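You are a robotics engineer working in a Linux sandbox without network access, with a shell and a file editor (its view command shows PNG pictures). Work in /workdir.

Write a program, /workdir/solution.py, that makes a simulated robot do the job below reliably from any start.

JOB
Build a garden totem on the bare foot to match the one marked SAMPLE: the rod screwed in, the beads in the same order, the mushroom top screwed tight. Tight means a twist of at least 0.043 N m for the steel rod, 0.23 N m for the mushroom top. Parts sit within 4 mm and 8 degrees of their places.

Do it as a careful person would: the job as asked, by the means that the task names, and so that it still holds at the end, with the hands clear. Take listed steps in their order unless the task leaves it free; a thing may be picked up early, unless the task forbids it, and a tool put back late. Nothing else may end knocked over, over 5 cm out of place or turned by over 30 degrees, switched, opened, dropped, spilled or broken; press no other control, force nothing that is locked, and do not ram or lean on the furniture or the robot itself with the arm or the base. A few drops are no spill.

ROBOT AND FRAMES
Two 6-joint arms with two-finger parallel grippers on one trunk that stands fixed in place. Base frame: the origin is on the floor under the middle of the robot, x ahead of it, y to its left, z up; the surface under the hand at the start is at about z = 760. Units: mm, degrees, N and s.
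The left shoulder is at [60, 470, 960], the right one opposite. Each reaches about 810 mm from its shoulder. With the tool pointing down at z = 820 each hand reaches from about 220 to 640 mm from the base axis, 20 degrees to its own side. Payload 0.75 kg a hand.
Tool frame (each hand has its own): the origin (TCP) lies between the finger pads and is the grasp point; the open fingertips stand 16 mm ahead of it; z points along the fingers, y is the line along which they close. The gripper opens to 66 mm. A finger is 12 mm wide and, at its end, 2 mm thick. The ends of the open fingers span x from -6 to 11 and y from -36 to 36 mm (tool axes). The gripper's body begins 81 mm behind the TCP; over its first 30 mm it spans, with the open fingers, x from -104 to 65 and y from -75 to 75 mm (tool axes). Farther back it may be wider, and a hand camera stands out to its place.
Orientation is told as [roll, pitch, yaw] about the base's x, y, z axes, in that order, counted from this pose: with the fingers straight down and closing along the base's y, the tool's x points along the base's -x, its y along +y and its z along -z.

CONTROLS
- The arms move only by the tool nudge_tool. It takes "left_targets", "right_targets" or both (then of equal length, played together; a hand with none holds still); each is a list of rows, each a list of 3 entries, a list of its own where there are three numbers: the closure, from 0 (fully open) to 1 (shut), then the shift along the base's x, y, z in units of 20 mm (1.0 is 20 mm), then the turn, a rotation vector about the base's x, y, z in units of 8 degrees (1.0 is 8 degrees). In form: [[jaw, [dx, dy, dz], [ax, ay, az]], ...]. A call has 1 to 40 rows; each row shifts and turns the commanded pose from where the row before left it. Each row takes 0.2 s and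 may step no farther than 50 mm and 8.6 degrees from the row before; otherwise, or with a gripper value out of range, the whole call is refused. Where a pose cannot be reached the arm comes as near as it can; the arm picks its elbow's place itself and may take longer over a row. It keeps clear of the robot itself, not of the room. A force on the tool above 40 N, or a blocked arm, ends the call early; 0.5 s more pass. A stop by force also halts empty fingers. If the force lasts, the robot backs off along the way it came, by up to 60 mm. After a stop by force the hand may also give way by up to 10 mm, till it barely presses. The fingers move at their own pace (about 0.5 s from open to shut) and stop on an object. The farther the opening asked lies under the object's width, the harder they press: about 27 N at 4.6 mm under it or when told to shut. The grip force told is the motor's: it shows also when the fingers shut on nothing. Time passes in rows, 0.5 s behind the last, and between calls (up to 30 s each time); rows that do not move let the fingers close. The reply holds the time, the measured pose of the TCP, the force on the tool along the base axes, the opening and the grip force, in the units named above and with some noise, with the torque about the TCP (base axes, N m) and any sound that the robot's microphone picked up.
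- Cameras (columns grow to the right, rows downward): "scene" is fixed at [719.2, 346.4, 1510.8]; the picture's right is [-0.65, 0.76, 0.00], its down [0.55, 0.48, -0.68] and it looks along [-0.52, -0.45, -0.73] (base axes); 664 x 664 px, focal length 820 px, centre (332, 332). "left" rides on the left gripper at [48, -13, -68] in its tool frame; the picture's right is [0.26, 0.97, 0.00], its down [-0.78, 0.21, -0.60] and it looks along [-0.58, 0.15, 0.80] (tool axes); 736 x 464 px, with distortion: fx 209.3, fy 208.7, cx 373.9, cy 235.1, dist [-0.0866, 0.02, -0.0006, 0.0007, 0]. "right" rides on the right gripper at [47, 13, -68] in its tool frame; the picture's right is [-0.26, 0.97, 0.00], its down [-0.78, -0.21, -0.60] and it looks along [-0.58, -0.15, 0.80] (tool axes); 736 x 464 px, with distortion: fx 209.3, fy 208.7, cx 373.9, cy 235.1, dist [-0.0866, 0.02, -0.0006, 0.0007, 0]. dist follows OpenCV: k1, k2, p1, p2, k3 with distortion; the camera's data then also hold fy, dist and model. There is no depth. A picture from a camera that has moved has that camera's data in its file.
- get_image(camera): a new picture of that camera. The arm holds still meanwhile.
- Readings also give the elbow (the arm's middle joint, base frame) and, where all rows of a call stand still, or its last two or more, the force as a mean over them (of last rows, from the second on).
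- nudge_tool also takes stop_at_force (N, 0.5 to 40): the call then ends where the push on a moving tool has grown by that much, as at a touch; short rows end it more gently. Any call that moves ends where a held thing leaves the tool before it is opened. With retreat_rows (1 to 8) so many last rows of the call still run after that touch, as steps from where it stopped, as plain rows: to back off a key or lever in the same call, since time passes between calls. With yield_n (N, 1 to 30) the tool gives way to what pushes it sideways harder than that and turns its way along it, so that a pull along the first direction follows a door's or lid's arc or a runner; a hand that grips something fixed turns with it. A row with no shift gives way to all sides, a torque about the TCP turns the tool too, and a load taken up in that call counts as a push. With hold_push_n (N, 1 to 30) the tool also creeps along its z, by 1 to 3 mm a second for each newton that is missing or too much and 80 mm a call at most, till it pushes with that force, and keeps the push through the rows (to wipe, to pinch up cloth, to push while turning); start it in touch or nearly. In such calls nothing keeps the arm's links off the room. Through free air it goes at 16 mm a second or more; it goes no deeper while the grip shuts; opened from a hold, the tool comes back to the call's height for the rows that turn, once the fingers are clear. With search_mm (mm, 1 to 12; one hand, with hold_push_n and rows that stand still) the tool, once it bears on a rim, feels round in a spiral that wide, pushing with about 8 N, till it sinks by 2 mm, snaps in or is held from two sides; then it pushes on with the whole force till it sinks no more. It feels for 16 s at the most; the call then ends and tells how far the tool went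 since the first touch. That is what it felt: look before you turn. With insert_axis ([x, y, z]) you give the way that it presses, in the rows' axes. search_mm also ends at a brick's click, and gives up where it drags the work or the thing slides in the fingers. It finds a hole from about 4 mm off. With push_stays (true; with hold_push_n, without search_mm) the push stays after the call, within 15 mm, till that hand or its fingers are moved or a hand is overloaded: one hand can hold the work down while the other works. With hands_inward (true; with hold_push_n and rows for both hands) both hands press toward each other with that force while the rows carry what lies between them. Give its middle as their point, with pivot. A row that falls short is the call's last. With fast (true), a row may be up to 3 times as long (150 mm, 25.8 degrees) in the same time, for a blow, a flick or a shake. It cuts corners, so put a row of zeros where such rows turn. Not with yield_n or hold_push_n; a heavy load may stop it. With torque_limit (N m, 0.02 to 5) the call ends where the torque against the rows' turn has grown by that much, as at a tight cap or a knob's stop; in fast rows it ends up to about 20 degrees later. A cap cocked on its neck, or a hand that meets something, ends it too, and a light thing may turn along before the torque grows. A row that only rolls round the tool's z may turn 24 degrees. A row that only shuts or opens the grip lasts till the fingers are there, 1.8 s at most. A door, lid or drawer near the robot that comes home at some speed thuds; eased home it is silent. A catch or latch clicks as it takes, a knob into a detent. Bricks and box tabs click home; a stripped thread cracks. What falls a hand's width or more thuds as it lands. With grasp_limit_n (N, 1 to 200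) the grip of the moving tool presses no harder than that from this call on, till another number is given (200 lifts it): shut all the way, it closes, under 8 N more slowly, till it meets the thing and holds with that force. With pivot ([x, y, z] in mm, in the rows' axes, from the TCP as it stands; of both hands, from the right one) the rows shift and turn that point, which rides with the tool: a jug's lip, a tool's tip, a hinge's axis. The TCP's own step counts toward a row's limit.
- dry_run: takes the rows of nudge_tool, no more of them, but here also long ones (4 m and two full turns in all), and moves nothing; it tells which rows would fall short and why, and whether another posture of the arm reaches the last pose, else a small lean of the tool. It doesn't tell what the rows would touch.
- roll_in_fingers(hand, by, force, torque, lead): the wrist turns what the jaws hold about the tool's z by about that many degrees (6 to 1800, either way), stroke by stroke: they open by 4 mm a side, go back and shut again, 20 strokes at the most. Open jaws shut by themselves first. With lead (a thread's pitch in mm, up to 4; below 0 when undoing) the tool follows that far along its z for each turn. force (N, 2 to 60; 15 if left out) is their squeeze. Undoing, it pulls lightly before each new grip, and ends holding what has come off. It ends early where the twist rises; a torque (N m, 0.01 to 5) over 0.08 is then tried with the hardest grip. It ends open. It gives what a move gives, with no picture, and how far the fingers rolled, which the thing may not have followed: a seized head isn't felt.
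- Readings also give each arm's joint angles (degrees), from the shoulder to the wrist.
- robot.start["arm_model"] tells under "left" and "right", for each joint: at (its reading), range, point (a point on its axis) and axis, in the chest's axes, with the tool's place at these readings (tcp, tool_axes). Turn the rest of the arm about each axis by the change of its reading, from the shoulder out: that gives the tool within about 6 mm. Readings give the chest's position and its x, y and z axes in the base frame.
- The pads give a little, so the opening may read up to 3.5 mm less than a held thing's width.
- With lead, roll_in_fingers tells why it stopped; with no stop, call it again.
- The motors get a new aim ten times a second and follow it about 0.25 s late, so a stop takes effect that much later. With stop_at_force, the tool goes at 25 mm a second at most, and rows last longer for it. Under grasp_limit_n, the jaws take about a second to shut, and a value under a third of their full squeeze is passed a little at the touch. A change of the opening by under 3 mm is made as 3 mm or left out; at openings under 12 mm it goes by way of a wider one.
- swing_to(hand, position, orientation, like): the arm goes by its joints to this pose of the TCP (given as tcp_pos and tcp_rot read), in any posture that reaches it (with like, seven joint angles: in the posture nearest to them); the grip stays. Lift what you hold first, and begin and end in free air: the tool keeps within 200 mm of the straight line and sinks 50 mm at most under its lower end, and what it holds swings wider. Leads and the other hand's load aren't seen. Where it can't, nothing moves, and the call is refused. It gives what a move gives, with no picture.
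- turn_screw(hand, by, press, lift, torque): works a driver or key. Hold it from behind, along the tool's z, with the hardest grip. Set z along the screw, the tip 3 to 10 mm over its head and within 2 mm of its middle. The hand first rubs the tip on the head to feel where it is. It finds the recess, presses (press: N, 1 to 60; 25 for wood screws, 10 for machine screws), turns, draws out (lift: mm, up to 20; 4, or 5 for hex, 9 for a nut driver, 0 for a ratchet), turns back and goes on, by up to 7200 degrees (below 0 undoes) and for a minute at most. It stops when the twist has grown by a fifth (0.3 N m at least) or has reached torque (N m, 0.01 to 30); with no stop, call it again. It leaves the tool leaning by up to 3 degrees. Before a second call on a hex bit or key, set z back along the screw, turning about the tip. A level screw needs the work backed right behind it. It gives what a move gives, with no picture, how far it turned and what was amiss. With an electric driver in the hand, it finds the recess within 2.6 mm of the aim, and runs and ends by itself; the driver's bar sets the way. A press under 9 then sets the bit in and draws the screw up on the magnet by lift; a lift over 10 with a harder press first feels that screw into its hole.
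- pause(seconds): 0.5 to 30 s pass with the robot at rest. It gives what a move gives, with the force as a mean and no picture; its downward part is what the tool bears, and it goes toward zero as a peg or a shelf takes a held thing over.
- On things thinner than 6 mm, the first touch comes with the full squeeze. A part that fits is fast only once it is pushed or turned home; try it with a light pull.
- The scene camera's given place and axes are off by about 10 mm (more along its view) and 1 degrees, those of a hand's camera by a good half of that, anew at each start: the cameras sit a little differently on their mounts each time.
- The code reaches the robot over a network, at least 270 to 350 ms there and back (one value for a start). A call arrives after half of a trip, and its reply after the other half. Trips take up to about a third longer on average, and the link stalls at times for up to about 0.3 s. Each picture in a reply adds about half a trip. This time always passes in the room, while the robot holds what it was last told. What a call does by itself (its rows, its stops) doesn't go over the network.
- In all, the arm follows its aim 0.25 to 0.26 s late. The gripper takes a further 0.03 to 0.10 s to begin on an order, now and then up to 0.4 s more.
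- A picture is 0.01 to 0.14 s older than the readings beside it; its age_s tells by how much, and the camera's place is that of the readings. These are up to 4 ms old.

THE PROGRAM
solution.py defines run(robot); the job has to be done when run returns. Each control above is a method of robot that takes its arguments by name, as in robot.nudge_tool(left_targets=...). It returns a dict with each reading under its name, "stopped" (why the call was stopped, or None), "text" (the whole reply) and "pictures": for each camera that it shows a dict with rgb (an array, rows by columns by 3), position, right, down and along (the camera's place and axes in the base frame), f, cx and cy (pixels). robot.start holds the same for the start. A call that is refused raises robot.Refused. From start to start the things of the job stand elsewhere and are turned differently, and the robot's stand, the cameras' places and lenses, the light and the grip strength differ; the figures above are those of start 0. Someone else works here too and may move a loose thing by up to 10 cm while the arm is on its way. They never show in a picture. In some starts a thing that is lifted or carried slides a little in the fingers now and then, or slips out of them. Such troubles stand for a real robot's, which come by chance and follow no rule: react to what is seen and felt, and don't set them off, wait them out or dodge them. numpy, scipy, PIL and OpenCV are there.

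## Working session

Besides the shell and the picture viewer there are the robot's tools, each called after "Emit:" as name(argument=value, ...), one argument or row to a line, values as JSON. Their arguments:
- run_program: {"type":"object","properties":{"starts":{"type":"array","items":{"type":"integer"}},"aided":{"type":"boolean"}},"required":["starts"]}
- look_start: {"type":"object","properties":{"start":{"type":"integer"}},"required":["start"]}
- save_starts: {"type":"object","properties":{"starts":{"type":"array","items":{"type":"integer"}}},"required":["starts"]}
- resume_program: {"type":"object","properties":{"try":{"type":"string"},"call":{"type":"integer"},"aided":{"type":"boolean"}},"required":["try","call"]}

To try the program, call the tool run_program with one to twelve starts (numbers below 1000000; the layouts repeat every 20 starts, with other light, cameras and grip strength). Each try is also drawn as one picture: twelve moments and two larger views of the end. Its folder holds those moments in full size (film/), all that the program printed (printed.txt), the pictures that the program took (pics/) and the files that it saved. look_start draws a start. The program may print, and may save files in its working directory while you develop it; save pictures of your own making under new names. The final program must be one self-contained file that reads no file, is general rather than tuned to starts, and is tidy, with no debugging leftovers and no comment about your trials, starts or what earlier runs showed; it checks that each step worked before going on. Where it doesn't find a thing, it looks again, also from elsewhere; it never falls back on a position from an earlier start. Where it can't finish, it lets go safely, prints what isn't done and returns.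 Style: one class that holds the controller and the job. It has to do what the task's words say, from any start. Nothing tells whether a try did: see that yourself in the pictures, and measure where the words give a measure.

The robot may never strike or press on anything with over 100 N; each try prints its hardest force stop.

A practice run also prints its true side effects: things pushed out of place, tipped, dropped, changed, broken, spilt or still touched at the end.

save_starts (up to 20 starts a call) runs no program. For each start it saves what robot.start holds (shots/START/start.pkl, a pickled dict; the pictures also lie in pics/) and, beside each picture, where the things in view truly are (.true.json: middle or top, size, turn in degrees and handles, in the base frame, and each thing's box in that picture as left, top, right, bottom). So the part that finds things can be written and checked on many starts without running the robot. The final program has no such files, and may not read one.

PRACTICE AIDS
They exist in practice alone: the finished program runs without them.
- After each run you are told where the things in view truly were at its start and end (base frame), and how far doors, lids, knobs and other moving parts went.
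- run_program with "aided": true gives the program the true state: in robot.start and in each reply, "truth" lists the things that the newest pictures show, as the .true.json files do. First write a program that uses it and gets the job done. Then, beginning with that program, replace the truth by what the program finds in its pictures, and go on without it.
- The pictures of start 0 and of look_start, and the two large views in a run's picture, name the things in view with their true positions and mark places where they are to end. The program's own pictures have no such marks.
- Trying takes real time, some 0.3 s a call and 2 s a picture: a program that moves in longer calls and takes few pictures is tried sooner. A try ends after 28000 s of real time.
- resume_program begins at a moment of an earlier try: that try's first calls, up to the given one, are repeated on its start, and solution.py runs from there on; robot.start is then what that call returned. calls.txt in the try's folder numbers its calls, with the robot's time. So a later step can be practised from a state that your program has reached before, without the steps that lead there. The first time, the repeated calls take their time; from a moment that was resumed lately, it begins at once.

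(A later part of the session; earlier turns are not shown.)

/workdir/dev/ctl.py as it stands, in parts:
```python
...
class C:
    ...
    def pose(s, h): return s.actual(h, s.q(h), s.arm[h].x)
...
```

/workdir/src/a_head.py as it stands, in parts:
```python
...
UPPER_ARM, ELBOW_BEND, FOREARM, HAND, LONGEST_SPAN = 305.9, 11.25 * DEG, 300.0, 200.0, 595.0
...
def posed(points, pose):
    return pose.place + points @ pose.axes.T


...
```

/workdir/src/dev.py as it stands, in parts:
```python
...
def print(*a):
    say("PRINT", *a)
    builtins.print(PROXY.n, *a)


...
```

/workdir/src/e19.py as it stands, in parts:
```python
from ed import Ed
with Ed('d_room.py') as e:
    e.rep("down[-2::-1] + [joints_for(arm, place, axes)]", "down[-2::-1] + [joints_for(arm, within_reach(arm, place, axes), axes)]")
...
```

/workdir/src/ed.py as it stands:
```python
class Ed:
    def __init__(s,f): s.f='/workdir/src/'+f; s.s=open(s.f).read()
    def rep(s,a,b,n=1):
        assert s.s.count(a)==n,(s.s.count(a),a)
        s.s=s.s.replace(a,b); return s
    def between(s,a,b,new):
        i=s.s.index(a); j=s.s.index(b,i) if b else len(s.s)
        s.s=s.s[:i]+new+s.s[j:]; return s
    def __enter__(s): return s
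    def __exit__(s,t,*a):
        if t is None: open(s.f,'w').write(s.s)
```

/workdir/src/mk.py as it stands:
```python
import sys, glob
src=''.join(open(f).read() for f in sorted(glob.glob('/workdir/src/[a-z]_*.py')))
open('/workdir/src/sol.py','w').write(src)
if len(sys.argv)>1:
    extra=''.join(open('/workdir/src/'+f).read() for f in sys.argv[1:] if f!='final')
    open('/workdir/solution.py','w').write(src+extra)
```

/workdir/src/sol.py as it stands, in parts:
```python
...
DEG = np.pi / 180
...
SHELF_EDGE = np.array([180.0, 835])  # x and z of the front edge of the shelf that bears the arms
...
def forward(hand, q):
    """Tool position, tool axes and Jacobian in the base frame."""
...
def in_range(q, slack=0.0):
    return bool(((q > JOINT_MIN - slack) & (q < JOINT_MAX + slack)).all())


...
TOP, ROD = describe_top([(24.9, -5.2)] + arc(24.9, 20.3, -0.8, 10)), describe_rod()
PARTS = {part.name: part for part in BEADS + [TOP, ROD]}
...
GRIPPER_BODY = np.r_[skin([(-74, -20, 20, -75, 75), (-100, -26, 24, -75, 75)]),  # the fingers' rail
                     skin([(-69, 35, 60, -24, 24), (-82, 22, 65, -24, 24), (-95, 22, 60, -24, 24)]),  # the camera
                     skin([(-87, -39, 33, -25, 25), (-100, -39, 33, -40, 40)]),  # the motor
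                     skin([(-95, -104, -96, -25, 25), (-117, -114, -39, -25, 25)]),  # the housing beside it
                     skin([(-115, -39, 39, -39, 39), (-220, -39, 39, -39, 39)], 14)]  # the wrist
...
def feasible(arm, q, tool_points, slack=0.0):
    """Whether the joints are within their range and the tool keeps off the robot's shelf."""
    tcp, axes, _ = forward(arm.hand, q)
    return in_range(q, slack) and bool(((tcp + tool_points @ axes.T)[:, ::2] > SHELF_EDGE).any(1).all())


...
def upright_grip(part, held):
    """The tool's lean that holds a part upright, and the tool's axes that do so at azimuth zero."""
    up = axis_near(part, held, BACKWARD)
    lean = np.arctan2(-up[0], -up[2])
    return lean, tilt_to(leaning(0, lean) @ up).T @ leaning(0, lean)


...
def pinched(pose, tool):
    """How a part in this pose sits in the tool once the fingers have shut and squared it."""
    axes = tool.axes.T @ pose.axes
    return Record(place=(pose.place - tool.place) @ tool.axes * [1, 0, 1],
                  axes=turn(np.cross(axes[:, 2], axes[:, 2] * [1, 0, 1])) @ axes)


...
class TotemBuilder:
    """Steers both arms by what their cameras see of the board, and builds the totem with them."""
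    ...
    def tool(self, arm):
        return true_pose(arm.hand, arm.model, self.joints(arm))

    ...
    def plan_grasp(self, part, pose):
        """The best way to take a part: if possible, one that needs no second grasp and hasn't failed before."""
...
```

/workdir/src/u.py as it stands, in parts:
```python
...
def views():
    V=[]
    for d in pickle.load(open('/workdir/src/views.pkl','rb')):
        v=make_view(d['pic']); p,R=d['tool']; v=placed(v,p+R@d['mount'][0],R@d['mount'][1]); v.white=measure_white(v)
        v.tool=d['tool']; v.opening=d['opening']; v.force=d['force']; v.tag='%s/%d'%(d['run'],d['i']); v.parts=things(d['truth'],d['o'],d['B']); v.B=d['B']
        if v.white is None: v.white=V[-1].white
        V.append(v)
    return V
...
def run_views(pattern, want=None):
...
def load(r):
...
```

```bash
cd /workdir/src; grep -n "leant" -B4 -A2 /workdir/runs/035_start238/log.txt | cut -c1-200 | head -20; sed -n 1,110p a_head.py; cat > t86.py <<'E'
from u import *
r=[r for r in run_views('057_start458') if r.n==359][0]; tool=Record(**r.tool); print(tool.place,tool.axes)
tool.place=tool.place-30*Z
o=np.array([425,-50,770.]); P=posed(GRIPPER_BODY,tool)+o
print('tcp',tool.place+o,'wrist',tool.place+o-HAND*tool.axes[:,2])
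print('lowest',P[P[:,2].argmin()],GRIPPER_BODY[P[:,2].argmin()])
d=np.maximum(P[:,0]-180,P[:,2]-835); print('shelf',d.min(),P[d.argmin()],GRIPPER_BODY[d.argmin()])
print(r.poses.keys()); print(np.linalg.norm((P-o)[:,:2],axis=1).min())
E
python3 t86.py
```

```text
213- 436   732   approach mushroom top 0.20 -> pose([142.3 187.   17.1] z[-0.03, -0.63, -0.78]) | true [141. 181.  11.] t131 y-69
214- 438   735   pick_up mushroom top -> left | true [134. 183.  46.] t132 y-68
215- 440   743   look left q0.26 at [-121.8   -3.6   57.4] dq [-0.2  0.2  0.3  2.6 -0.7 -1.6] foot [0. 0.] cpu 0.4 | 
216- 440   743      held mushroom top est [-112.    -4.4   54.5] t31 true [-114.   -3.   55.] t35 y-29 foot [ 1.  0. 15.] t0 y-91 w 48.5
217: 443   748    # ['the left wrist leant on something, up to 10 N']
218- 443   748      sink 0.0/2 0.8/4
219- 445   752   let_go left 96.56 -> None 
--
227- 456   771   approach mushroom top 0.20 -> pose([-104.9    0.4   28. ] z[0.36, 0.01, -0.93]) | true [-106.    0.   22.] t49 y-33
228- 458   776   pick_up mushroom top -> left | true [-107.   -2.   65.] t50 y-34
229- 460   780   look left q0.26 at [-116.1    2.2   53.5] dq [-0.2  0.1  0.8  2.6 -0.9 -1.8] foot [ 0.  -0.1] cpu 0.4 | 
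230- 460   780      held mushroom top est [-110.5    1.9   49.4] t16 true [-115.    2.   48.] t11 y-28 foot [ 1.  0. 15.] t0 y-91 w 48.5
231: 463   785    # ['the left wrist leant on something, up to 7 N']
232- 463   785      sink 0.0/2 0.3/2
233: 464   786    # ['the left wrist leant on something, up to 7 N']
234: 465   788    # ['the left wrist leant on something, up to 6 N']
235- 465   788   let_go left 96.95 -> None 
236- 465   788   set_down left -> None 
"""Builds the garden totem: the rod screwed in, the beads as on the sample, the top screwed tight.

Lengths are in mm and angles in radians. Things are placed in the board's frame: its origin lies on
the board under the middle of the foot's cleats, z points up and the sample stands toward -y.
"""
import itertools
from types import SimpleNamespace as Record

import cv2
import numpy as np
from scipy.linalg import block_diag
from scipy.spatial import ConvexHull
from scipy.spatial.transform import Rotation

DEG = np.pi / 180
X, Y, Z = np.eye(3)
FLAT = X + Y

# The arms: two links and a wrist whose three axes meet.
SHOULDER = {"left": np.array([60.0, 470, 960]), "right": np.array([60.0, -470, 960])}
UPPER_ARM, ELBOW_BEND, FOREARM, HAND, LONGEST_SPAN = 305.9, 11.25 * DEG, 300.0, 200.0, 595.0
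JOINT_MIN = np.array([-110, -60, 31, -160, 14, -168]) * DEG
JOINT_MAX = np.array([110, 68.5, 150, 160, 120, 168]) * DEG
JOINT_JERK = np.array([0.08, 0.1, 0.15, 0.18, 0.18, 0.2]) * DEG  # scatter of a stop, by friction
SHELF_EDGE = np.array([180.0, 835])  # x and z of the front edge of the shelf that bears the arms
DOWN = np.diag([-1.0, 1.0, -1.0])
FULL_OPENING, FULL_GRIP = 66.0, 200.0
GRIP_POINT = np.array([2.0, 0, 7])  # where the pads hold best, in the tool's frame
TURNING_POINT = GRIP_POINT * Z
BACKWARD = -Z - 0.1 * X  # in the tool's frame, toward the upper end of a held part

# The board and what is fixed on it.
BOARD_LEVEL, BOARD_THICKNESS = 770.0, 10.0
BOARD_MIN, BOARD_MAX = np.array([-140.0, -235]), np.array([80.0, 235])
HOLDER, SAMPLE = np.array([-10.0, -85, 0]), np.array([32.0, -185, 0])
FOOT_HEIGHT, HOLDER_HEIGHT, SAMPLE_HEIGHT = 30.0, 30.0, 192.0
ROD_LENGTH, ROD_LEAD_IN, ROD_THREAD = 144.0, 3.0, 7.0
TOP_LEAD_IN, TOP_THREAD = 7.0, 5.0
ROD_TIP = FOOT_HEIGHT + ROD_LENGTH - ROD_LEAD_IN - ROD_THREAD
PITCH = 1.25
TOP_TWIST = 0.23  # N m

# Colours of upward faces against the grey of the foot, and the shade on upright faces.
PAINT = {"paper": (1.13, 0.99, 0.79), "wood": (1.13, 0.91, 0.65), "label": (1.3, 1.32, 1.35),
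         "stone": (1, 1, 1), "brown": (0.85, 0.66, 0.54), "hole": (0.35, 0.35, 0.35), None: (1, 1, 1)}
SHADE = np.array([0.58, 0.54, 0.46])
TONE_SPREAD = np.array([0.35, 0.2, 0.08])


# Geometry

def unit(v):
    return v / np.maximum(np.linalg.norm(v, axis=-1, keepdims=True), 1e-9)


def turn(vector):
    return Rotation.from_rotvec(vector).as_matrix()


def turn_vector(matrix):
    return Rotation.from_matrix(matrix).as_rotvec()


def about_y(angle):
    c, s = np.cos(angle), np.sin(angle)
    return np.array([[c, 0, s], [0, 1, 0], [-s, 0, c]])


def about_z(angle):
    c, s = np.cos(angle), np.sin(angle)
    return np.array([[c, -s, 0], [s, c, 0], [0, 0, 1]])


def heading(v):
    return np.arctan2(v[..., 1], v[..., 0])


def wrap(angle):
    return (angle + np.pi) % (2 * np.pi) - np.pi


def tilt_to(axis):
    """The shortest turn that takes z onto the axis."""
    way = heading(axis)
    return about_z(way) @ about_y(np.arccos(np.clip(axis[2], -1, 1))) @ about_z(-way)


def leaning(azimuth, lean):
    """Tool axes with the fingers down, leaning toward the azimuth, the camera's side underneath."""
    return about_z(azimuth) @ about_y(-lean) @ DOWN


def circle(count):
    angle = np.arange(count) * 2 * np.pi / count
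    return np.stack([np.cos(angle), np.sin(angle), 0 * angle], 1)


def box(xs, ys, zs):
    return np.array(list(itertools.product(xs, ys, zs)), float)


def lathe(profile, count=36):
    """Corners of a turned shape whose profile is given as (radius, height) pairs."""
    widen = 2 / (1 + np.cos(np.pi / count))
    return np.concatenate([circle(count) * radius * widen + Z * z for radius, z in profile])


def posed(points, pose):
    return pose.place + points @ pose.axes.T

[-117.97    0.81   54.54] [[-0.51  0.07  0.86]
 [ 0.04  1.   -0.05]
 [-0.86  0.01 -0.51]]
tcp [307.03 -49.19 794.54] wrist [135.06 -38.38 896.06]
lowest [215.74 -67.1  777.74] [ 60. -24. -69.]
shelf -5.4571620531772 [174.54 -79.68 825.76] [  39.    -39.   -128.12]
dict_keys(['steel rod', 'blue bead', 'yellow bead', 'green bead', 'pink bead', 'purple bead'])
146.8210931142326
```

```bash
cd /workdir/src; cat > t87.py <<'E'
from u import *
import sol, __main__
for d in sorted(glob.glob('/workdir/runs/03[4-6]*')+glob.glob('/workdir/runs/043*')+glob.glob('/workdir/runs/05[67]*')):
    V,S=pickle.load(open(d+'/views.pkl','rb'))
    fr=[f for f in (pickle.loads(s)['fr'] for s in S.values()) if f]
    if not fr: continue
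    o,B=fr[0]; out=[]
    for r in V:
        tool=Record(**r['tool']); P=posed(GRIPPER_BODY,tool)@B.T+o
        m=np.maximum(P[:,0]-180,P[:,2]-835).min()
        if m<30: out.append('%d:%.0f%s'%(r['n'],m,'h' if r['part'] else ''))
    if out: print(d.split('/')[-1],*out)
E
python3 t87.py
```

```text
034_start215 206:27 209:17
034_start218 161:27 319:8 326:-5 409:10h 427:15h
034_start222 160:23 195:22 223:25 225:19
034_start224 289:26
034_start229 322:30
035_start210 172:29 325:26
035_start230 171:29 398:27
035_start235 158:14 162:2
035_start238 169:27 296:7 303:-5 440:9h 460:14h
036_start220 218:30
036_start221 213:23
036_start223 144:18 146:4
036_start226 282:24 307:27 311:12
036_start258 202:27 348:9 355:-6 409:11h 429:14h
043_start1001 245:22 247:19 309:27 314:19 316:20
043_start1008 301:28 395:23
043_start315 158:16 161:2
043_start318 174:28 346:26h 367:27h
056_start440 201:29
056_start441 219:19
056_start442 186:24 217:21 241:30 245:18
056_start444 260:30 262:27
056_start446 263:21 292:27 294:11
056_start448 228:29 315:23
057_start450 184:27 342:26
057_start455 167:27 174:19
057_start458 161:28 359:13h 402:23h
057_start468 226:29 319:23
057_start488 239:28 327:23
```

```bash
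cd /workdir/src; cat > t88.py <<'E'
from u import *
import sol, sys
def state(d,n):
    st=pickle.loads(pickle.load(open('/workdir/runs/'+d+'/views.pkl','rb'))[1][n]); b=TotemBuilder.__new__(TotemBuilder); b.arms=[Record(**a) for a in st.pop('arms')]
    vars(b).update(st); b.order=[PARTS[x] for x in b.order]; b.tried=[]; return b
old=sol.feasible
def mk(margin):
    def f(arm,q,tool_points,slack=0.0):
        tcp,axes,_=forward(arm.hand,q+arm.model[:6])
        return in_range(q,slack) and bool(((tcp+tool_points@axes.T)[:,::2]>SHELF_EDGE+margin).any(1).all())
    return f
if __name__=='__main__':
  for d in ('034_start218','035_start235','036_start223','036_start226','036_start258','043_start315','056_start442','056_start446','057_start455','057_start458','056_start443'):
    S=pickle.load(open('/workdir/runs/'+d+'/views.pkl','rb'))[1]
    for n in S:
        try: b=state(d,n)
        except Exception as e: print(d,'x',e); break
        if not b.built or not b.order: continue
        todo=[p for p in b.order+[TOP] if p.name not in b.built]
        if not todo or todo[0].name not in b.poses: continue
        part=todo[0]; pose=b.poses[part.name]
        if pose.place[0]>-90: continue
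        out=[]
        for f in (old,mk(5),mk(10)):
            sol.feasible=f; b.tried=[]; b.poses[part.name]=pose
            try:
                g=b.plan_grasp(part,pose); P=posed(GRIPPER_BODY,g)@b.fr[1].T+b.fr[0]
                out.append('%s e%.2f lean%d m%.0f'%(g.arm.hand[0],g.ease,upright_grip(part,pinched(pose,g))[0]/DEG,np.maximum(P[:,0]-180,P[:,2]-835).min()))
            except RuntimeError as e: out.append('NONE')
        if len(set(out))>1: print(d,n,part.name,pose.place,out)
E
time python3 t88.py
```

```text
035_start235 153 blue bead [-155.25 -165.31   10.6 ] ['l e0.92 lean25 m5', 'l e0.90 lean25 m7', 'l e0.85 lean25 m18']
036_start223 139 blue bead [-158.75  -85.43   11.1 ] ['l e0.89 lean25 m6', 'l e0.78 lean25 m50', 'l e0.78 lean25 m50']
036_start226 302 purple bead [-125.64  191.61   12.92] ['r e1.00 lean18 m13', 'r e1.00 lean18 m13', 'r e0.97 lean18 m17']
043_start315 64 blue bead [-154.74 -165.62   10.93] ['l e0.92 lean24 m5', 'l e0.86 lean24 m18', 'l e0.86 lean24 m18']
043_start315 153 blue bead [-155.12 -165.27   10.74] ['l e0.92 lean25 m5', 'l e0.86 lean25 m18', 'l e0.86 lean25 m18']
056_start442 179 blue bead [-112.62  -15.06   15.05] ['l e0.99 lean9 m25', 'l e0.99 lean9 m27', 'l e0.92 lean10 m27']
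056_start442 210 yellow bead [-120.69  107.83    7.45] ['l e1.00 lean0 m23', 'l e0.99 lean0 m23', 'l e0.97 lean0 m23']
056_start442 236 green bead [-119.48 -193.39   17.92] ['l e0.97 lean24 m19', 'l e0.94 lean17 m24', 'l e0.82 lean24 m19']
056_start446 287 purple bead [-125.48  191.46   12.9 ] ['r e0.99 lean18 m13', 'r e0.99 lean18 m13', 'r e0.99 lean10 m14']
057_start455 77 blue bead [-154.4  -165.16   11.22] ['l e0.92 lean25 m6', 'l e0.92 lean25 m6', 'l e0.87 lean24 m15']
real	1m38.058s
user	1m37.755s
sys	0m0.378s
```

```bash
cd /workdir/src; cat > e26.py <<'E'
from ed import Ed
with Ed('d_room.py') as e:
    e.rep('''    tcp, axes, _ = forward(arm.hand, q)
    return in_range(q, slack) and bool(((tcp + tool_points @ axes.T)[:, ::2] > SHELF_EDGE).any(1).all())''',
'''    tcp, axes, _ = forward(arm.hand, q + arm.model[:6])
    return in_range(q, slack) and bool(((tcp + tool_points @ axes.T)[:, ::2] > SHELF_EDGE + 10).any(1).all())''')
E
python3 e26.py; python3 mk.py dev.py; awk 'length>120' sol.py; sed -n 110,213p a_head.py
```

```text
def upright_at(place):
    return Record(place=place, axes=np.eye(3))


def tilt_between(a, b):
    return np.arccos(np.clip(a @ b, -1, 1))


def over_board(points, margin=0.0):
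    return ((points[..., :2] > BOARD_MIN - margin) & (points[..., :2] < BOARD_MAX + margin)).all(-1)


# Kinematics

def forward(hand, q):
    """Tool position, tool axes and Jacobian in the base frame."""
    waist = about_z(q[0])
    forearm = waist @ about_y(q[1] + q[2])
    rolled = forearm @ about_z(q[3])
    axes = rolled @ about_y(q[4]) @ about_z(q[5])
    elbow = SHOULDER[hand] + UPPER_ARM * (waist @ about_y(q[1] + ELBOW_BEND))[:, 2]
    wrist = elbow + FOREARM * forearm[:, 2]
    tcp = wrist + HAND * axes[:, 2]
    hinges = np.array([Z, waist[:, 1], waist[:, 1], forearm[:, 2], rolled[:, 1], axes[:, 2]])
    levers = tcp - np.array([SHOULDER[hand], SHOULDER[hand], elbow, wrist, wrist, wrist])
    return tcp, axes, np.c_[np.cross(hinges, levers), hinges].T


def inverse(hand, tcp, axes):
    """Joint angles with the elbow up; out of reach, the arm is stretched toward the pose."""
    wrist = tcp - HAND * axes[:, 2] - SHOULDER[hand]
    out, span = np.hypot(*wrist[:2]), np.linalg.norm(wrist)
    cosine = (UPPER_ARM ** 2 + span ** 2 - FOREARM ** 2) / (2 * UPPER_ARM * span)
    upper = np.arctan2(out, wrist[2]) - np.arccos(np.clip(cosine, -1, 1))
    fore = np.arctan2(out - UPPER_ARM * np.sin(upper), wrist[2] - UPPER_ARM * np.cos(upper))
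    rest = (about_z(heading(wrist)) @ about_y(fore)).T @ axes
    return np.array([heading(wrist), upper - ELBOW_BEND, fore - upper + ELBOW_BEND, heading(rest[:, 2]),
                     np.arccos(np.clip(rest[2, 2], -1, 1)), np.arctan2(rest[2, 1], -rest[2, 0])])


def true_pose(hand, model, q):
    """The tool's pose in the board's frame. The model holds six joint offsets and the board's place and turn."""
    tcp, axes, _ = forward(hand, q + model[:6])
    board = about_z(model[9])
    return Record(place=(tcp - model[6:9]) @ board, axes=board.T @ axes)


def joints_for(arm, place, axes):
    board = about_z(arm.model[9])
    return inverse(arm.hand, arm.model[6:9] + board @ place, board @ axes) - arm.model[:6]


def in_range(q, slack=0.0):
    return bool(((q > JOINT_MIN - slack) & (q < JOINT_MAX + slack)).all())


def shoulder_of(arm):
    return (SHOULDER[arm.hand] - arm.model[6:9]) @ about_z(arm.model[9])


def within_reach(arm, place, axes):
    """The place, drawn level toward the shoulder as far as the arm's length asks."""
    wrist = place - HAND * axes[:, 2] - shoulder_of(arm)
    excess = np.hypot(*wrist[:2]) - np.sqrt(max(LONGEST_SPAN ** 2 - wrist[2] ** 2, 0))
    return place - unit(wrist * FLAT) * max(excess, 0)


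def dead_band(q):
    """How far each joint's command lies from its angle at rest: the middle (sag) and half the width."""
    fore = FOREARM * np.sin(q[1] + q[2])
    out = UPPER_ARM * np.sin(q[1] + ELBOW_BEND) + fore
    return (np.array([0, -0.00256 * out, -0.0015 * fore, 0, -0.1, 0]) * DEG,
            np.array([0.14, 0.1 + 0.00157 * out, 0.45, 0.15, 0.2, 0.2]) * DEG)


def fewest_joints(jacobian, miss):
    """The joint step that takes out a miss best, given that each joint that moves stops a little off."""
    choices = []
    for used in itertools.product((0, 1), repeat=6):
        columns = jacobian * used
        step = np.linalg.solve(columns.T @ columns + 30 * np.eye(6), columns.T @ miss)
        step = np.sign(step) * used * np.maximum(np.abs(step), 1.5 * JOINT_JERK)
        choices.append((((miss - jacobian @ step) ** 2).sum() + ((columns * JOINT_JERK) ** 2).sum(), step))
    return min(choices, key=lambda choice: choice[0])[1]


def read_pose(reply, hand):
    axes = Rotation.from_euler("xyz", reply[hand + "_tcp_rot"], degrees=True).as_matrix() @ DOWN
    return np.array(reply[hand + "_tcp_pos"], float), axes


def read_joints(reply, hand):
    """The six joint angles, sharpened by the finer reading of the tool's pose."""
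    side = -1 if hand == "left" else 1
    q = np.radians(reply[hand + "_joint angles"])[[0, 1, 3, 4, 5, 6]] * [side, 1, 1, side, 1, side]
    tcp, axes = read_pose(reply, hand)
    place, frame, jacobian = forward(hand, q)
    weighted = jacobian.T * np.repeat([1 / 150 ** 2, 1], 3)
    miss = np.r_[tcp - place, turn_vector(axes @ frame.T)]
    return q + np.linalg.solve(weighted @ jacobian + np.eye(6), weighted @ miss)
```

Emit:
run_program(
  starts=[476,478,498,518,473,475,463,466,462,479],
  aided=true,
)

```text
start 476: the program ran to its end; ended at 946 s after 485 calls; force stops 0; side effects: none; picture: runs/058_start476/film.png
truly, at the start (base frame, mm): blue bead middle [392.0, -211.0, 775.0], turned 66.0 degrees; yellow bead middle [591.0, -32.0, 778.0], turned -83.0 degrees; green bead middle [401.0, -43.0, 788.0], turned -156.0 degrees; pink bead middle [432.0, 75.0, 778.0], turned 106.0 degrees; purple bead middle [353.0, 85.0, 773.0], turned 170.0 degrees; steel rod middle [515.0, -35.0, 842.0], turned -90.0 degrees; mushroom top middle [542.0, 201.0, 790.0], turned 13.0 degrees; sample totem middle [557.0, -135.0, 866.0], turned -90.0 degrees; totem board middle [495.0, 50.0, 780.0], turned -90.0 degrees; bare totem foot middle [525.0, 50.0, 785.0], turned -90.0 degrees
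truly, at the end (base frame, mm): blue bead middle [526.0, 51.0, 815.0], turned -145.0 degrees; yellow bead middle [524.0, 50.0, 838.0], turned -31.0 degrees; green bead middle [524.0, 50.0, 863.0], turned -144.0 degrees; pink bead middle [525.0, 50.0, 889.0], turned 87.0 degrees; purple bead middle [525.0, 51.0, 909.0], turned 127.0 degrees; mushroom top middle [525.0, 50.0, 942.0], turned -100.0 degrees
214 Trouble: the right arm doesn't get where it should

start 478: the program ran to its end; ended at 825 s after 440 calls; force stops 0; side effects: none; picture: runs/058_start478/film.png
truly, at the start (base frame, mm): blue bead middle [295.0, -80.0, 785.0], turned 80.0 degrees; yellow bead middle [365.0, 55.0, 778.0], turned 179.0 degrees; green bead middle [474.0, -141.0, 788.0], turned 85.0 degrees; pink bead middle [349.0, 211.0, 768.0], turned -41.0 degrees; purple bead middle [264.0, 96.0, 773.0], turned 149.0 degrees; steel rod middle [415.0, -135.0, 842.0], turned -90.0 degrees; mushroom top middle [566.0, 131.0, 781.0], turned -69.0 degrees; sample totem middle [457.0, -235.0, 866.0], turned -90.0 degrees; bare totem foot middle [425.0, -50.0, 785.0], turned -90.0 degrees; totem board middle [395.0, -50.0, 780.0], turned -90.0 degrees; phone middle [659.0, 183.0, 765.0], turned -126.0 degrees; painted plate middle [699.0, -117.0, 771.0], turned -90.0 degrees
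truly, at the end (base frame, mm): blue bead middle [427.0, -49.0, 815.0], turned 76.0 degrees; yellow bead middle [426.0, -50.0, 838.0], turned 169.0 degrees; green bead middle [425.0, -50.0, 863.0], turned 179.0 degrees; pink bead middle [425.0, -49.0, 889.0], turned 176.0 degrees; purple bead middle [425.0, -50.0, 909.0], turned -78.0 degrees; mushroom top middle [426.0, -49.0, 942.0], turned 8.0 degrees; sample totem middle [458.0, -235.0, 866.0], turned -90.0 degrees
truly, parts that move: phone side button slides from 0 (shut) to 1 (open) mm: -0 at the start, -0 to -0 on the way, -0 at the end

start 498: the program ran to its end; ended at 783 s after 425 calls; force stops 0; side effects: none; picture: runs/058_start498/film.png
truly, at the start (base frame, mm): blue bead middle [295.0, -80.0, 785.0], turned 80.0 degrees; yellow bead middle [365.0, 55.0, 778.0], turned 179.0 degrees; green bead middle [474.0, -141.0, 788.0], turned 84.0 degrees; pink bead middle [349.0, 211.0, 768.0], turned -41.0 degrees; purple bead middle [264.0, 96.0, 773.0], turned 149.0 degrees; steel rod middle [415.0, -135.0, 842.0], turned -90.0 degrees; mushroom top middle [566.0, 131.0, 781.0], turned -69.0 degrees; sample totem middle [457.0, -235.0, 866.0], turned -90.0 degrees; bare totem foot middle [425.0, -50.0, 785.0], turned -90.0 degrees; totem board middle [395.0, -50.0, 780.0], turned -90.0 degrees; painted plate middle [699.0, -118.0, 771.0], turned -90.0 degrees; phone middle [659.0, 183.0, 765.0], turned -126.0 degrees
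truly, at the end (base frame, mm): blue bead middle [426.0, -50.0, 815.0], turned 72.0 degrees; yellow bead middle [425.0, -50.0, 838.0], turned 170.0 degrees; green bead middle [425.0, -50.0, 863.0], turned -178.0 degrees; pink bead middle [426.0, -49.0, 889.0], turned 177.0 degrees; purple bead middle [425.0, -49.0, 909.0], turned -83.0 degrees; mushroom top middle [425.0, -50.0, 942.0], turned -126.0 degrees; sample totem middle [457.0, -235.0, 866.0], turned -90.0 degrees
truly, parts that move: phone side button slides from 0 (shut) to 1 (open) mm: -0 at the start, -0 to -0 on the way, -0 at the end

start 518: the program ran to its end; ended at 812 s after 442 calls; force stops 0; side effects: none; picture: runs/058_start518/film.png
truly, at the start (base frame, mm): blue bead middle [295.0, -80.0, 785.0], turned 80.0 degrees; yellow bead middle [365.0, 55.0, 778.0], turned 179.0 degrees; green bead middle [474.0, -141.0, 788.0], turned 85.0 degrees; pink bead middle [349.0, 211.0, 768.0], turned -41.0 degrees; purple bead middle [264.0, 96.0, 773.0], turned 149.0 degrees; steel rod middle [415.0, -135.0, 842.0], turned -90.0 degrees; mushroom top middle [566.0, 131.0, 781.0], turned -69.0 degrees; sample totem middle [457.0, -235.0, 866.0], turned -90.0 degrees; bare totem foot middle [425.0, -50.0, 785.0], turned -90.0 degrees; totem board middle [395.0, -50.0, 780.0], turned -90.0 degrees; phone middle [659.0, 183.0, 765.0], turned -126.0 degrees
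truly, at the end (base frame, mm): blue bead middle [425.0, -49.0, 815.0], turned 70.0 degrees; yellow bead middle [425.0, -49.0, 838.0], turned 169.0 degrees; green bead middle [424.0, -50.0, 863.0], turned -179.0 degrees; pink bead middle [425.0, -49.0, 889.0], turned 176.0 degrees; purple bead middle [425.0, -49.0, 909.0], turned -84.0 degrees; steel rod middle [425.0, -50.0, 862.0], turned -82.0 degrees; mushroom top middle [425.0, -50.0, 942.0], turned 174.0 degrees; sample totem middle [457.0, -235.0, 866.0], turned -90.0 degrees
truly, parts that move: phone side button slides from 0 (shut) to 1 (open) mm: -0 at the start, -0 to -0 on the way, -0 at the end

start 473: the program ran to its end; ended at 1109 s after 550 calls; force stops 0; side effects: none; picture: runs/058_start473/film.png
truly, at the start (base frame, mm): blue bead middle [520.0, -38.0, 785.0], turned 10.0 degrees; yellow bead middle [451.0, 124.0, 768.0], turned 1.0 degrees; green bead middle [511.0, -130.0, 788.0], turned 46.0 degrees; pink bead middle [417.0, -93.0, 776.0], turned 41.0 degrees; purple bead middle [584.0, -288.0, 773.0], turned 37.0 degrees; steel rod middle [672.0, -156.0, 842.0], turned -45.0 degrees; mushroom top middle [346.0, 50.0, 780.0], turned -104.0 degrees; bare totem foot middle [619.0, -88.0, 785.0], turned -45.0 degrees; totem board middle [598.0, -110.0, 780.0], turned -45.0 degrees; phone middle [619.0, 242.0, 765.0], turned -81.0 degrees
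truly, at the end (base frame, mm): blue bead middle [619.0, -86.0, 815.0], turned 48.0 degrees; yellow bead middle [619.0, -87.0, 838.0], turned -96.0 degrees; green bead middle [618.0, -87.0, 863.0], turned 110.0 degrees; pink bead middle [618.0, -87.0, 889.0], turned 176.0 degrees; purple bead middle [618.0, -87.0, 909.0], turned 19.0 degrees; steel rod middle [619.0, -87.0, 862.0], turned -39.0 degrees; mushroom top middle [619.0, -87.0, 942.0], turned 135.0 degrees

start 475: the program ran to its end; ended at 680 s after 391 calls; force stops 0; side effects: none; picture: runs/058_start475/film.png
truly, at the start (base frame, mm): blue bead middle [270.0, -115.0, 781.0], turned 17.0 degrees; yellow bead middle [418.0, 150.0, 778.0], turned 135.0 degrees; green bead middle [477.0, -33.0, 788.0], turned -153.0 degrees; pink bead middle [465.0, 260.0, 778.0], turned 30.0 degrees; purple bead middle [498.0, 128.0, 783.0], turned 85.0 degrees; steel rod middle [415.0, -35.0, 842.0], turned -90.0 degrees; mushroom top middle [309.0, 10.0, 790.0], turned -51.0 degrees; sample totem middle [457.0, -135.0, 866.0], turned -90.0 degrees; bare totem foot middle [425.0, 50.0, 785.0], turned -90.0 degrees; totem board middle [395.0, 50.0, 780.0], turned -90.0 degrees; painted plate middle [699.0, -18.0, 771.0], turned -90.0 degrees; braided cord middle [683.0, -360.0, 766.0]; phone middle [659.0, 283.0, 765.0], turned -126.0 degrees
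truly, at the end (base frame, mm): blue bead middle [425.0, 50.0, 815.0], turned 98.0 degrees; yellow bead middle [424.0, 49.0, 838.0], turned 141.0 degrees; green bead middle [425.0, 50.0, 863.0], turned -180.0 degrees; pink bead middle [425.0, 49.0, 889.0], turned 12.0 degrees; purple bead middle [426.0, 49.0, 909.0], turned 143.0 degrees; mushroom top middle [425.0, 49.0, 942.0], turned -113.0 degrees

start 463: the program ran to its end; ended at 704 s after 389 calls; force stops 0; side effects: none; picture: runs/058_start463/film.png
truly, at the start (base frame, mm): blue bead middle [265.0, -36.0, 780.0], turned 18.0 degrees; yellow bead middle [497.0, 324.0, 768.0], turned -156.0 degrees; green bead middle [460.0, -55.0, 788.0], turned 160.0 degrees; pink bead middle [349.0, 273.0, 778.0], turned -24.0 degrees; purple bead middle [380.0, 132.0, 783.0], turned -90.0 degrees; steel rod middle [415.0, -35.0, 842.0], turned -90.0 degrees; mushroom top middle [379.0, 194.0, 790.0], turned -93.0 degrees; sample totem middle [457.0, -135.0, 866.0], turned -90.0 degrees; bare totem foot middle [425.0, 50.0, 785.0], turned -90.0 degrees; totem board middle [395.0, 50.0, 780.0], turned -90.0 degrees; phone middle [659.0, 283.0, 765.0], turned -126.0 degrees; painted plate middle [699.0, -18.0, 771.0], turned -90.0 degrees
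truly, at the end (base frame, mm): blue bead middle [425.0, 51.0, 815.0], turned 128.0 degrees; yellow bead middle [425.0, 51.0, 838.0], turned 95.0 degrees; green bead middle [425.0, 51.0, 863.0], turned 147.0 degrees; pink bead middle [425.0, 51.0, 889.0], turned -36.0 degrees; purple bead middle [425.0, 51.0, 909.0], turned -110.0 degrees; mushroom top middle [426.0, 50.0, 942.0], turned -178.0 degrees

start 466: the program ran to its end; ended at 686 s after 376 calls; force stops 0; side effects: none; picture: runs/058_start466/film.png
truly, at the start (base frame, mm): blue bead middle [306.0, -317.0, 785.0], turned -117.0 degrees; yellow bead middle [308.0, 71.0, 768.0], turned 58.0 degrees; green bead middle [321.0, -419.0, 788.0], turned 47.0 degrees; pink bead middle [271.0, -199.0, 778.0], turned -116.0 degrees; purple bead middle [249.0, -8.0, 783.0], turned 154.0 degrees; steel rod middle [365.0, -285.0, 842.0], turned -90.0 degrees; mushroom top middle [378.0, -118.0, 790.0], turned 85.0 degrees; sample totem middle [407.0, -385.0, 866.0], turned -90.0 degrees; bare totem foot middle [375.0, -200.0, 785.0], turned -90.0 degrees; totem board middle [345.0, -200.0, 780.0], turned -90.0 degrees; phone middle [609.0, 33.0, 765.0], turned -126.0 degrees; braided cord middle [633.0, -610.0, 766.0]; painted plate middle [649.0, -267.0, 771.0], turned -90.0 degrees
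truly, at the end (base frame, mm): blue bead middle [375.0, -199.0, 815.0], turned -94.0 degrees; yellow bead middle [375.0, -199.0, 838.0], turned 21.0 degrees; green bead middle [375.0, -199.0, 863.0], turned 109.0 degrees; pink bead middle [375.0, -199.0, 889.0], turned -119.0 degrees; purple bead middle [375.0, -198.0, 909.0], turned 125.0 degrees; steel rod middle [375.0, -200.0, 862.0], turned -47.0 degrees; mushroom top middle [375.0, -200.0, 942.0], turned -30.0 degrees; sample totem middle [407.0, -385.0, 866.0], turned -90.0 degrees; bare totem foot middle [375.0, -200.0, 785.0], turned -89.0 degrees; totem board middle [345.0, -200.0, 780.0], turned -90.0 degrees
truly, parts that move: phone side button slides from 0 (shut) to 1 (open) mm: -0 at the start, -0 to -0 on the way, -0 at the end

start 462: the program ran to its end; ended at 791 s after 461 calls; force stops 0; side effects: none; picture: runs/058_start462/film.png
truly, at the start (base frame, mm): blue bead middle [262.0, 85.0, 785.0], turned 23.0 degrees; yellow bead middle [254.0, 208.0, 778.0], turned 34.0 degrees; green bead middle [256.0, -92.0, 788.0], turned -90.0 degrees; pink bead middle [348.0, 326.0, 778.0], turned 165.0 degrees; purple bead middle [413.0, 9.0, 783.0], turned -170.0 degrees; steel rod middle [365.0, 15.0, 842.0], turned -90.0 degrees; mushroom top middle [453.0, 183.0, 790.0], turned 75.0 degrees; sample totem middle [407.0, -85.0, 866.0], turned -90.0 degrees; bare totem foot middle [375.0, 100.0, 785.0], turned -90.0 degrees; totem board middle [345.0, 100.0, 780.0], turned -90.0 degrees; painted plate middle [649.0, 32.0, 771.0], turned -90.0 degrees; braided cord middle [633.0, -310.0, 766.0]
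truly, at the end (base frame, mm): blue bead middle [375.0, 100.0, 815.0], turned 34.0 degrees; yellow bead middle [375.0, 99.0, 838.0], turned 21.0 degrees; green bead middle [375.0, 100.0, 863.0], turned -35.0 degrees; pink bead middle [375.0, 99.0, 889.0], turned 144.0 degrees; purple bead middle [375.0, 99.0, 909.0], turned 173.0 degrees; mushroom top middle [375.0, 99.0, 942.0], turned -59.0 degrees; dusty tile middle [555.0, -550.0, 763.0], turned -104.0 degrees
372 Trouble: stopped in row 6 (left hand): the held thing left the tool; the commanded pose is now the measured one

start 479: the program ran to its end; ended at 1513 s after 728 calls; force stops 0; side effects: none; picture: runs/058_start479/film.png
truly, at the start (base frame, mm): blue bead middle [614.0, -295.0, 782.0], turned -63.0 degrees; yellow bead middle [544.0, -25.0, 778.0], turned -71.0 degrees; green bead middle [528.0, -163.0, 788.0], turned -105.0 degrees; pink bead middle [333.0, 26.0, 768.0], turned -122.0 degrees; purple bead middle [443.0, -141.0, 773.0], turned -92.0 degrees; steel rod middle [672.0, -156.0, 842.0], turned -45.0 degrees; mushroom top middle [480.0, 77.0, 790.0], turned 172.0 degrees; totem board middle [598.0, -110.0, 780.0], turned -45.0 degrees; bare totem foot middle [619.0, -88.0, 785.0], turned -45.0 degrees
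truly, at the end (base frame, mm): blue bead middle [619.0, -88.0, 815.0], turned 49.0 degrees; yellow bead middle [620.0, -86.0, 838.0], turned -66.0 degrees; green bead middle [620.0, -87.0, 863.0], turned -175.0 degrees; pink bead middle [620.0, -87.0, 889.0], turned 142.0 degrees; purple bead middle [619.0, -87.0, 909.0], turned -113.0 degrees; steel rod middle [619.0, -87.0, 862.0], turned -35.0 degrees; mushroom top middle [619.0, -87.0, 942.0], turned -85.0 degrees
411 Trouble: the right arm doesn't get where it should
559 Trouble: the mushroom top can't be held upright
```

```bash
cd /workdir/src; python3 stats.py 058; cat /workdir/runs/058*/log.txt | grep "   # " | sed 's/.*# //; s/[-0-9.]\+/N/g' | sort | uniq -c | sort -rn | cut -c1-200; echo; grep -n "PRINT" -B12 -A6 /workdir/runs/058_start476/log.txt | cut -c1-240
```

```text
462 st:(2.9) rod[n15 sp 3.4/2.9/0.0 end 0:0.00 0:-0.01 f200] bl:a3 gr:H pi:(1.9,11.5) mu:a2P2H! top[n8 sp 5.0/0.0 end 78:-0.33 13:-0.39 f19]
463 st:(3.2) rod[n12 sp 5.4/0.0 end 0:0.06 0:0.10 f200] gr:H pu:a2 top[n8 sp 5.0/1.0 end 63:-0.40 15:-0.42 f19]
466 st:(2.9) rod[n13 sp 5.7/0.0 end 0:0.11 0:0.11 f200] top[n8 sp 4.1/0.0 end 47:-0.31 30:-0.47 f19]
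473 st:H(3.2) rod[n33 sp 5.6/0.0 end 0:0.19 0:0.26 f200] ye:a2P2D pu:H mu:H top[n25 sp 5.0/0.6 end 33:-0.36 5:-0.43 f19]
475 st:a2(3.0) rod[n11 sp 4.4/0.2 end 16:0.07 -2:0.02 f200] gr:H top[n8 sp 5.0/0.1 end 55:-0.34 27:-0.35 f19]
476 st:(3.0) rod[n23 sp 4.8/0.0 end 0:0.15 0:0.20 f200] bl:H! pu:(7.7,10.6) top[n15 sp 5.0/1.0 end 96:0.12 -3:-0.40 f19]
478 st:(3.1) rod[n14 sp 5.7/0.8 end 1:0.07 0:0.06 f200] mu:a4P2D top[n8 sp 4.7/0.6 end 54:-0.37 36:-0.44 f19]
479 st:(3.2) rod[n46 sp 6.0/0.4 end 0:0.20 0:0.24 f200] pi:! pu:(2.5,11.6) mu:a5P5HHHHDDDD! top[n25 sp 5.0/0.5 end 18:-0.14 10:-0.17 f19]
498 st:(3.0) rod[n13 sp 5.7/0.0 end 0:0.12 0:0.09 f200] mu:a2P2D top[n8 sp 3.7/1.3 end 52:-0.37 18:-0.34 f19]
518 st:(3.0) rod[n12 sp 4.9/0.2 end -1:-0.04 1:0.11 f200] mu:a3P3DD top[n8 sp 3.7/0.4 end 69:-0.34 26:-0.41 f19]
     12 ['stopped in row N (right hand): the torque grew by the amount asked; the commanded pose is now the measured one']
      8 ['stopped in row N (left hand): the torque grew by the amount asked; the commanded pose is now the measured one']
      4 ['stopped in row N (left hand): the held thing left the tool; the commanded pose is now the measured one']
      2 ['stopped in row N (right hand): the held thing left the tool; the commanded pose is now the measured one']

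72- 197   404   stroke h142.0 f200 False Tz 0.15 turn 0 [ 0.  0. 92.] t0 y-85 foot [ 0.  0. 15.] t0 y-91 Fz [-14.7   7.1  -1. ]
73- 201   414   stroke h142.0 f200 False Tz 0.20 turn 0 [ 0.  0. 92.] t0 y-85 foot [ 0.  0. 15.] t0 y-91 Fz [-14.1   7.7  -0.6]
74- 201   414 == STEP add blue bead
75- 201   414   grasp blue bead right pose pose([-133.1 -260.8    5.5] z[0.0, 0.0, 1.0] q0.49) true [-133. -261.    5.] t0 y66 q [ 47.6  51.8  70.4 -20.4  92.6 150.8] lean 39 lack 0.0 ease 0.6
76- 205   429   look right q0.06 at [-130.6 -254.9   77.3] dq [-0.   0.2  0.1 -1.2 -0.5  1.6] foot [0. 0.] cpu 0.2 | bl [-1.2  2.3 -2.2] t0/0 q0.47
77- 207   431   look right q0.06 at [-135.3 -256.3   33.3] dq [ 0.1  0.2  0.2 -1.4 -0.6  2.7] foot [0. 0.] cpu 0.2 | 
78- 209   433   look right q0.02 at [-133.2 -256.1   10.5] dq [ 0.1  0.1  0.2 -1.4 -0.5  2.6] foot [0. 0.] cpu 0.2 | 
79- 209   433   approach blue bead 0.20 -> pose([-133.6 -255.8   10.7] z[-0.12, -0.63, -0.77]) | true [-133. -261.    5.] t0 y66
80- 211   438   pick_up blue bead -> right | true [-131. -261.   46.] t0 y66
81- 213   445   look right q0.58 at [ -4.6  -4.9 204. ] dq [ 0.1  0.1  0.1 -1.3 -0.4  2.6] foot [-0.4 -0.2] cpu 0.2 | mu [-0.1  0.4 -0.7] t0/0 q0.78
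82- 213   445      held blue bead est [ -2.2  -2.2 196.7] t0 true [  1.   0. 193.] t7 y-147 foot [ 0.  0. 15.] t0 y-91 w 47.7
83- 213   445      hold changed pose([ 1.9 -0.   7.9] z[-0.64, 0.0, -0.77]) -> pose([ 2.6 -0.  13. ] z[-0.72, -0.0, -0.7] q0.45) est [ -0.5  -0.2 192.4]
84: 214   448 PRINT Trouble: the right arm doesn't get where it should
85- 216   451   recover -> None 
86- 218   453   look right q0.55 at [ -6.2  -6.7 207.1] dq [ 0.1  0.1  0.1 -1.3 -0.4  2.7] foot [-0.3 -0.5] cpu 0.2 | mu [ 0.1  0.4 -0.7] t0/0 q0.74
87- 218   453      held blue bead est [ -1.2  -1.2 196.1] t0 true [  1.  -1. 197.] t1 y-147 foot [ 0.  0. 15.] t0 y-91 w 47.7
88- 220   455   look right q0.55 at [ -6.2  -6.5 193.3] dq [ 0.1  0.1  0.1 -1.3 -0.4  2.7] foot [-0.4 -0.3] cpu 0.2 | mu [-0.2  0.5 -0.6] t0/0 q0.70
89- 220   455      held blue bead est [ -0.8  -0.7 182.4] t0 true [  1.  -1. 183.] t1 y-147 foot [ 0.  0. 15.] t0 y-91 w 47.7
90- 230   469      sink -3.1/-4 0.4/0 -4.0/3 -3.4/0 -1.3/0 -2.9/0 -2.1/0 -3.1/0
```

```bash
cd /workdir/runs/058_start479; grep -n "PRINT.*get where" -B10 -A4 log.txt | cut -c1-240; echo ......; sed -n '/STEP add mushroom/,/STEP tighten_top/p' log.txt | grep -v "  look" | cut -c1-220
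```

```text
148- 390   826   let_go right 199.00 -> None 
149- 391   826   look right q0.53 at [ -2.8  -0.4 199. ] dq [ 0.5  0.1 -0.4 -0.9 -4.3 -4.7] foot [0.3 0.2] cpu 0.2 | 
150- 391   826   height_on_totem view green bead -> 0.29 | true [ 1.8 -0.7 93. ] t0 y-176
151- 391   826 == STEP add pink bead
152- 391   826   grasp pink bead right pose pose([-122.7  281.7   -2.5] z[0.0, 0.0, 1.0] q0.66) true [-121.2  283.5   -2. ] t0 y-122 q [  46.    56.1   62.5   45.8   68.9 -100. ] lean 40 lack 6.4 ease 0.7
153- 394   834   look right q0.04 at [-122.6  278.6   75.8] dq [ 0.4  0.1 -0.3 -0.9 -4.3 -4.5] foot [0. 0.] cpu 0.2 | pi [-1.9  1.3 -0.5] t0/0 q0.52
154- 396   837   look right q0.10 at [-120.9  278.5   35.8] dq [ 0.4  0.2 -0.4 -0.9 -4.4 -4.6] foot [0. 0.] cpu 0.2 | pi [-1.3  1.9 -0.8] t0/0 q0.46
155- 403   846   look right q0.22 at [-121.5  279.9    9.7] dq [ 0.4  0.3 -0.4 -0.9 -4.5 -4.6] foot [0. 0.] cpu 0.3 | pi [-1.2  2.  -1.2] t0/0 q0.45
156- 408   853   approach pink bead 0.20 -> pose([-122.7  282.7   10.6] z[0.05, 0.63, -0.77]) | true [-121.2  283.5   -2. ] t0 y-122
157- 410   857   pick_up pink bead -> right | true [-119.8  283.5   37. ] t2 y-123
158: 411   862 PRINT Trouble: the right arm doesn't get where it should
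159- 413   865   recover -> None 
160- 415   867   look right q0.52 at [ -5.    0.4 207.1] dq [ 0.4  0.2 -0.4 -0.9 -4.3 -4.7] foot [0.2 0.2] cpu 0.1 | 
161- 415   867      held pink bead est [ -0.8  -0.5 192.9] t0 true [ -0.3  -0.  193. ] t2 y140 foot [ 1.1 -0.  15. ] t0 y-46 w 47.9
162- 417   870   look right q0.52 at [ -4.6   0.9 193.9] dq [ 0.5  0.2 -0.4 -0.9 -4.3 -4.7] foot [0.2 0.2] cpu 0.1 | 
......
 476   954 == STEP add mushroom top
 476   954   grasp mushroom top right pose pose([ 19.2 215.9  19.6] z[0.0, 0.0, 1.0] q0.66) true [ 20.2 215.7  20. ] t0 y172 q [51.4 58.1 58.9 -4.2 20.7 10.8] lean 46 lack 0.0 ease 0.8
 484   966   approach mushroom top 0.20 -> pose([ 14.9 217.2  24.7] z[0.73, 0.06, -0.68]) | true [ 20.2 215.7  20. ] t0 y172
 486   971   pick_up mushroom top -> right | true [ 19.5 215.   59. ] t0 y172
 488   974      held mushroom top est [ -2.2  -3.9 200.8] t0 true [ -0.3  -4.2 200. ] t0 y155 foot [ 1.1 -0.  15. ] t0 y-46 w 48.3
 488   974      hold changed pose([-0.4  0.   5.8] z[-0.73, 0.0, -0.68]) -> pose([0.9 0.2 5.5] z[-0.75, -0.02, -0.66] q0.58) est [ -3.3  -3.5 200.1]
 490   981      held mushroom top est [-109.9  149.2   52.7] t1 true [-107.1  149.2   54. ] t2 y-131 foot [ 1.1 -0.  15. ] t0 y-46 w 48.3
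 493   986      sink -1.3/3 -1.9/2
 495   990   let_go right 95.00 -> None 
 495   990   set_down right -> None 
 497   994   view_spot [-110.1  149.9    0. ] 300 0.09 -> view 
 497   994   grasp mushroom top right pose pose([-108.9  149.7   19.4] z[0.0, -0.0, 1.0] q0.75) true [-107.1  150.6   20. ] t0 y-131 q [ 61.1  55.6  63.9 -50.8  72.6 114.9] lean 46 lack 0.0 ease 0.6
 504  1007   approach mushroom top 0.20 -> pose([-110.4  154.    23.6] z[0.25, -0.68, -0.68]) | true [-107.1  150.6   20. ] t0 y-131
 506  1012   pick_up mushroom top -> right | true [-105.7  152.    61. ] t1 y-131
 508  1017      held mushroom top est [  2.4   1.7 203.7] t0 true [  3.9   1.4 203. ] t1 y-72 foot [ 1.1 -0.  15. ] t0 y-46 w 48.5
 508  1017      hold changed pose([-0.6 -0.   5.1] z[-0.73, 0.0, -0.68]) -> pose([0.6 0.1 4.5] z[-0.76, -0.01, -0.65] q0.59) est [  1.2   2.  203.3]
 510  1024      held mushroom top est [-107.8  121.9   49.8] t1 true [-105.7  122.3   51. ] t2 y-3 foot [ 1.1 -0.  15. ] t0 y-46 w 48.5
 513  1029      sink -1.6/1 -1.4/3
 515  1033   let_go right 93.99 -> None 
 515  1033   set_down right -> None 
 517  1037   view_spot [-111.8  123.4    0. ] 300 0.09 -> view 
 517  1037   grasp mushroom top right pose pose([-110.8  124.2   19.1] z[0.0, -0.0, 1.0] q0.77) true [-109.9  125.2   20. ] t0 y-2 q [ 58.6  56.6  62.  -49.8  74.9 115.5] lean 46 lack 0.0 ease 0.6
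 527  1054   approach mushroom top 0.20 -> pose([-112.5  128.8   23.8] z[0.19, -0.7, -0.68]) | true [-109.9  125.2   20. ] t0 y-2
 529  1058   pick_up mushroom top -> right | true [-111.3  126.6   57. ] t1 y-1
 531  1064      held mushroom top est [  0.6   2.8 204. ] t0 true [  1.8   2.1 203. ] t0 y63 foot [ 1.1 -0.  15. ] t0 y-46 w 48.5
 531  1064      hold changed pose([0.7 0.  6.7] z[-0.74, -0.0, -0.67]) -> pose([ 1.8 -0.   5.7] z[-0.76, -0.02, -0.65] q0.57) est [ -0.8   3.1 203.9]
 533  1071      held mushroom top est [-110.1  179.9   52.6] t0 true [-107.8  179.6   53. ] t2 y139 foot [ 1.1 -0.  15. ] t0 y-46 w 48.5
 536  1076      sink 0.3/2 0.7/3
 538  1079   let_go right 95.74 -> None 
 538  1079   set_down right -> None 
 540  1084   view_spot [-107.9  180.3    0. ] 300 0.09 -> view 
 540  1084   grasp mushroom top right pose pose([-107.1  179.7   19.4] z[0.0, -0.0, 1.0] q0.73) true [-105.7  180.3   20. ] t0 y138 q [ 63.9  55.2  64.9 -51.5  70.8 114. ] lean 46 lack 0.0 ease 0.6
 548  1098   approach mushroom top 0.20 -> pose([-108.7  184.1   24. ] z[0.31, -0.66, -0.68]) | true [-105.7  180.3   20. ] t0 y138
 550  1103   pick_up mushroom top -> right | true [-107.1  178.9   57. ] t1 y139
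 552  1108      held mushroom top est [  0.8   2.2 195. ] t0 true [  1.8   2.1 194. ] t1 y-167 foot [ 1.1 -0.  15. ] t0 y-46 w 48.6
 552  1108      hold changed pose([-0.  0.  6.] z[-0.72, 0.0, -0.69]) -> pose([ 1.3 -0.   5.6] z[-0.75, -0.01, -0.66] q0.53) est [ -0.4   2.4 194.3]
 554  1116      held mushroom top est [-109.6   89.7   52.8] t0 true [-107.1   89.8   53. ] t2 y-101 foot [ 1.1 -0.  15. ] t0 y-46 w 48.6
 557  1121      sink 2.1/2 2.5/2
 559  1124   let_go right 95.32 -> None 
 559  1124   set_down right -> None 
 559  1124 PRINT Trouble: the mushroom top can't be held upright
 561  1127   recover -> None 
 563  1131   view_spot [  0.    0.  171.5] 190 0.44 -> view 
 563  1131   height_on_totem view mushroom top -> None | true [-107.1   91.2   20. ] t0 y-101
 565  1134   view_spot [-109.7   90.1    0. ] 300 0.09 -> view 
 565  1134   grasp mushroom top right pose pose([-108.3   90.6   19.3] z[0.0, -0.0, 1.0] q0.80) true [-107.1   91.2   20. ] t0 y-101 q [ 55.   55.5  64.2 -51.1  71.8 114.4] lean 46 lack 0.0 ease 0.6
 572  1147   approach mushroom top 0.20 -> pose([-109.8   95.1   23.8] z[0.19, -0.7, -0.69]) | true [-107.1   91.2   20. ] t0 y-101
 574  1152   pick_up mushroom top -> right | true [-107.8   91.9   55. ] t0 y-101
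 576  1157      held mushroom top est [  0.1   1.6 201.8] t0 true [  2.5   1.4 202. ] t0 y-37 foot [ 1.1 -0.  15. ] t0 y-46 w 48.5
 578  1160      held mushroom top est [ -0.5   0.1 187.2] t0 true [  1.1  -0.  187. ] t0 y-37 foot [ 1.1 -0.  15. ] t0 y-46 w 48.5
 585  1169      sink 0.3/-2 0.1/2 -0.1/1 0.9/2 -0.0/3 0.9/4 2.8/5
 586  1169      held mushroom top est [  0.4   0.4 176.7] t0 true [  1.8   0.7 176. ] t0 y-37 foot [ 1.8  0.7 15. ] t0 y-46 w 48.5
 586  1169   touch got 6.8 end [  0.5   0.4 157.2] true [  1.8   0.7 176. ] t0 y-37 foot [ 1.8  0.7 15. ] t0 y-46
 588  1173   let_go right 231.00 -> None 
 589  1173   height_on_totem view mushroom top -> 5.20 | true [  1.8   0.7 176. ] t0 y-37
 589  1173 == STEP tighten_top
```

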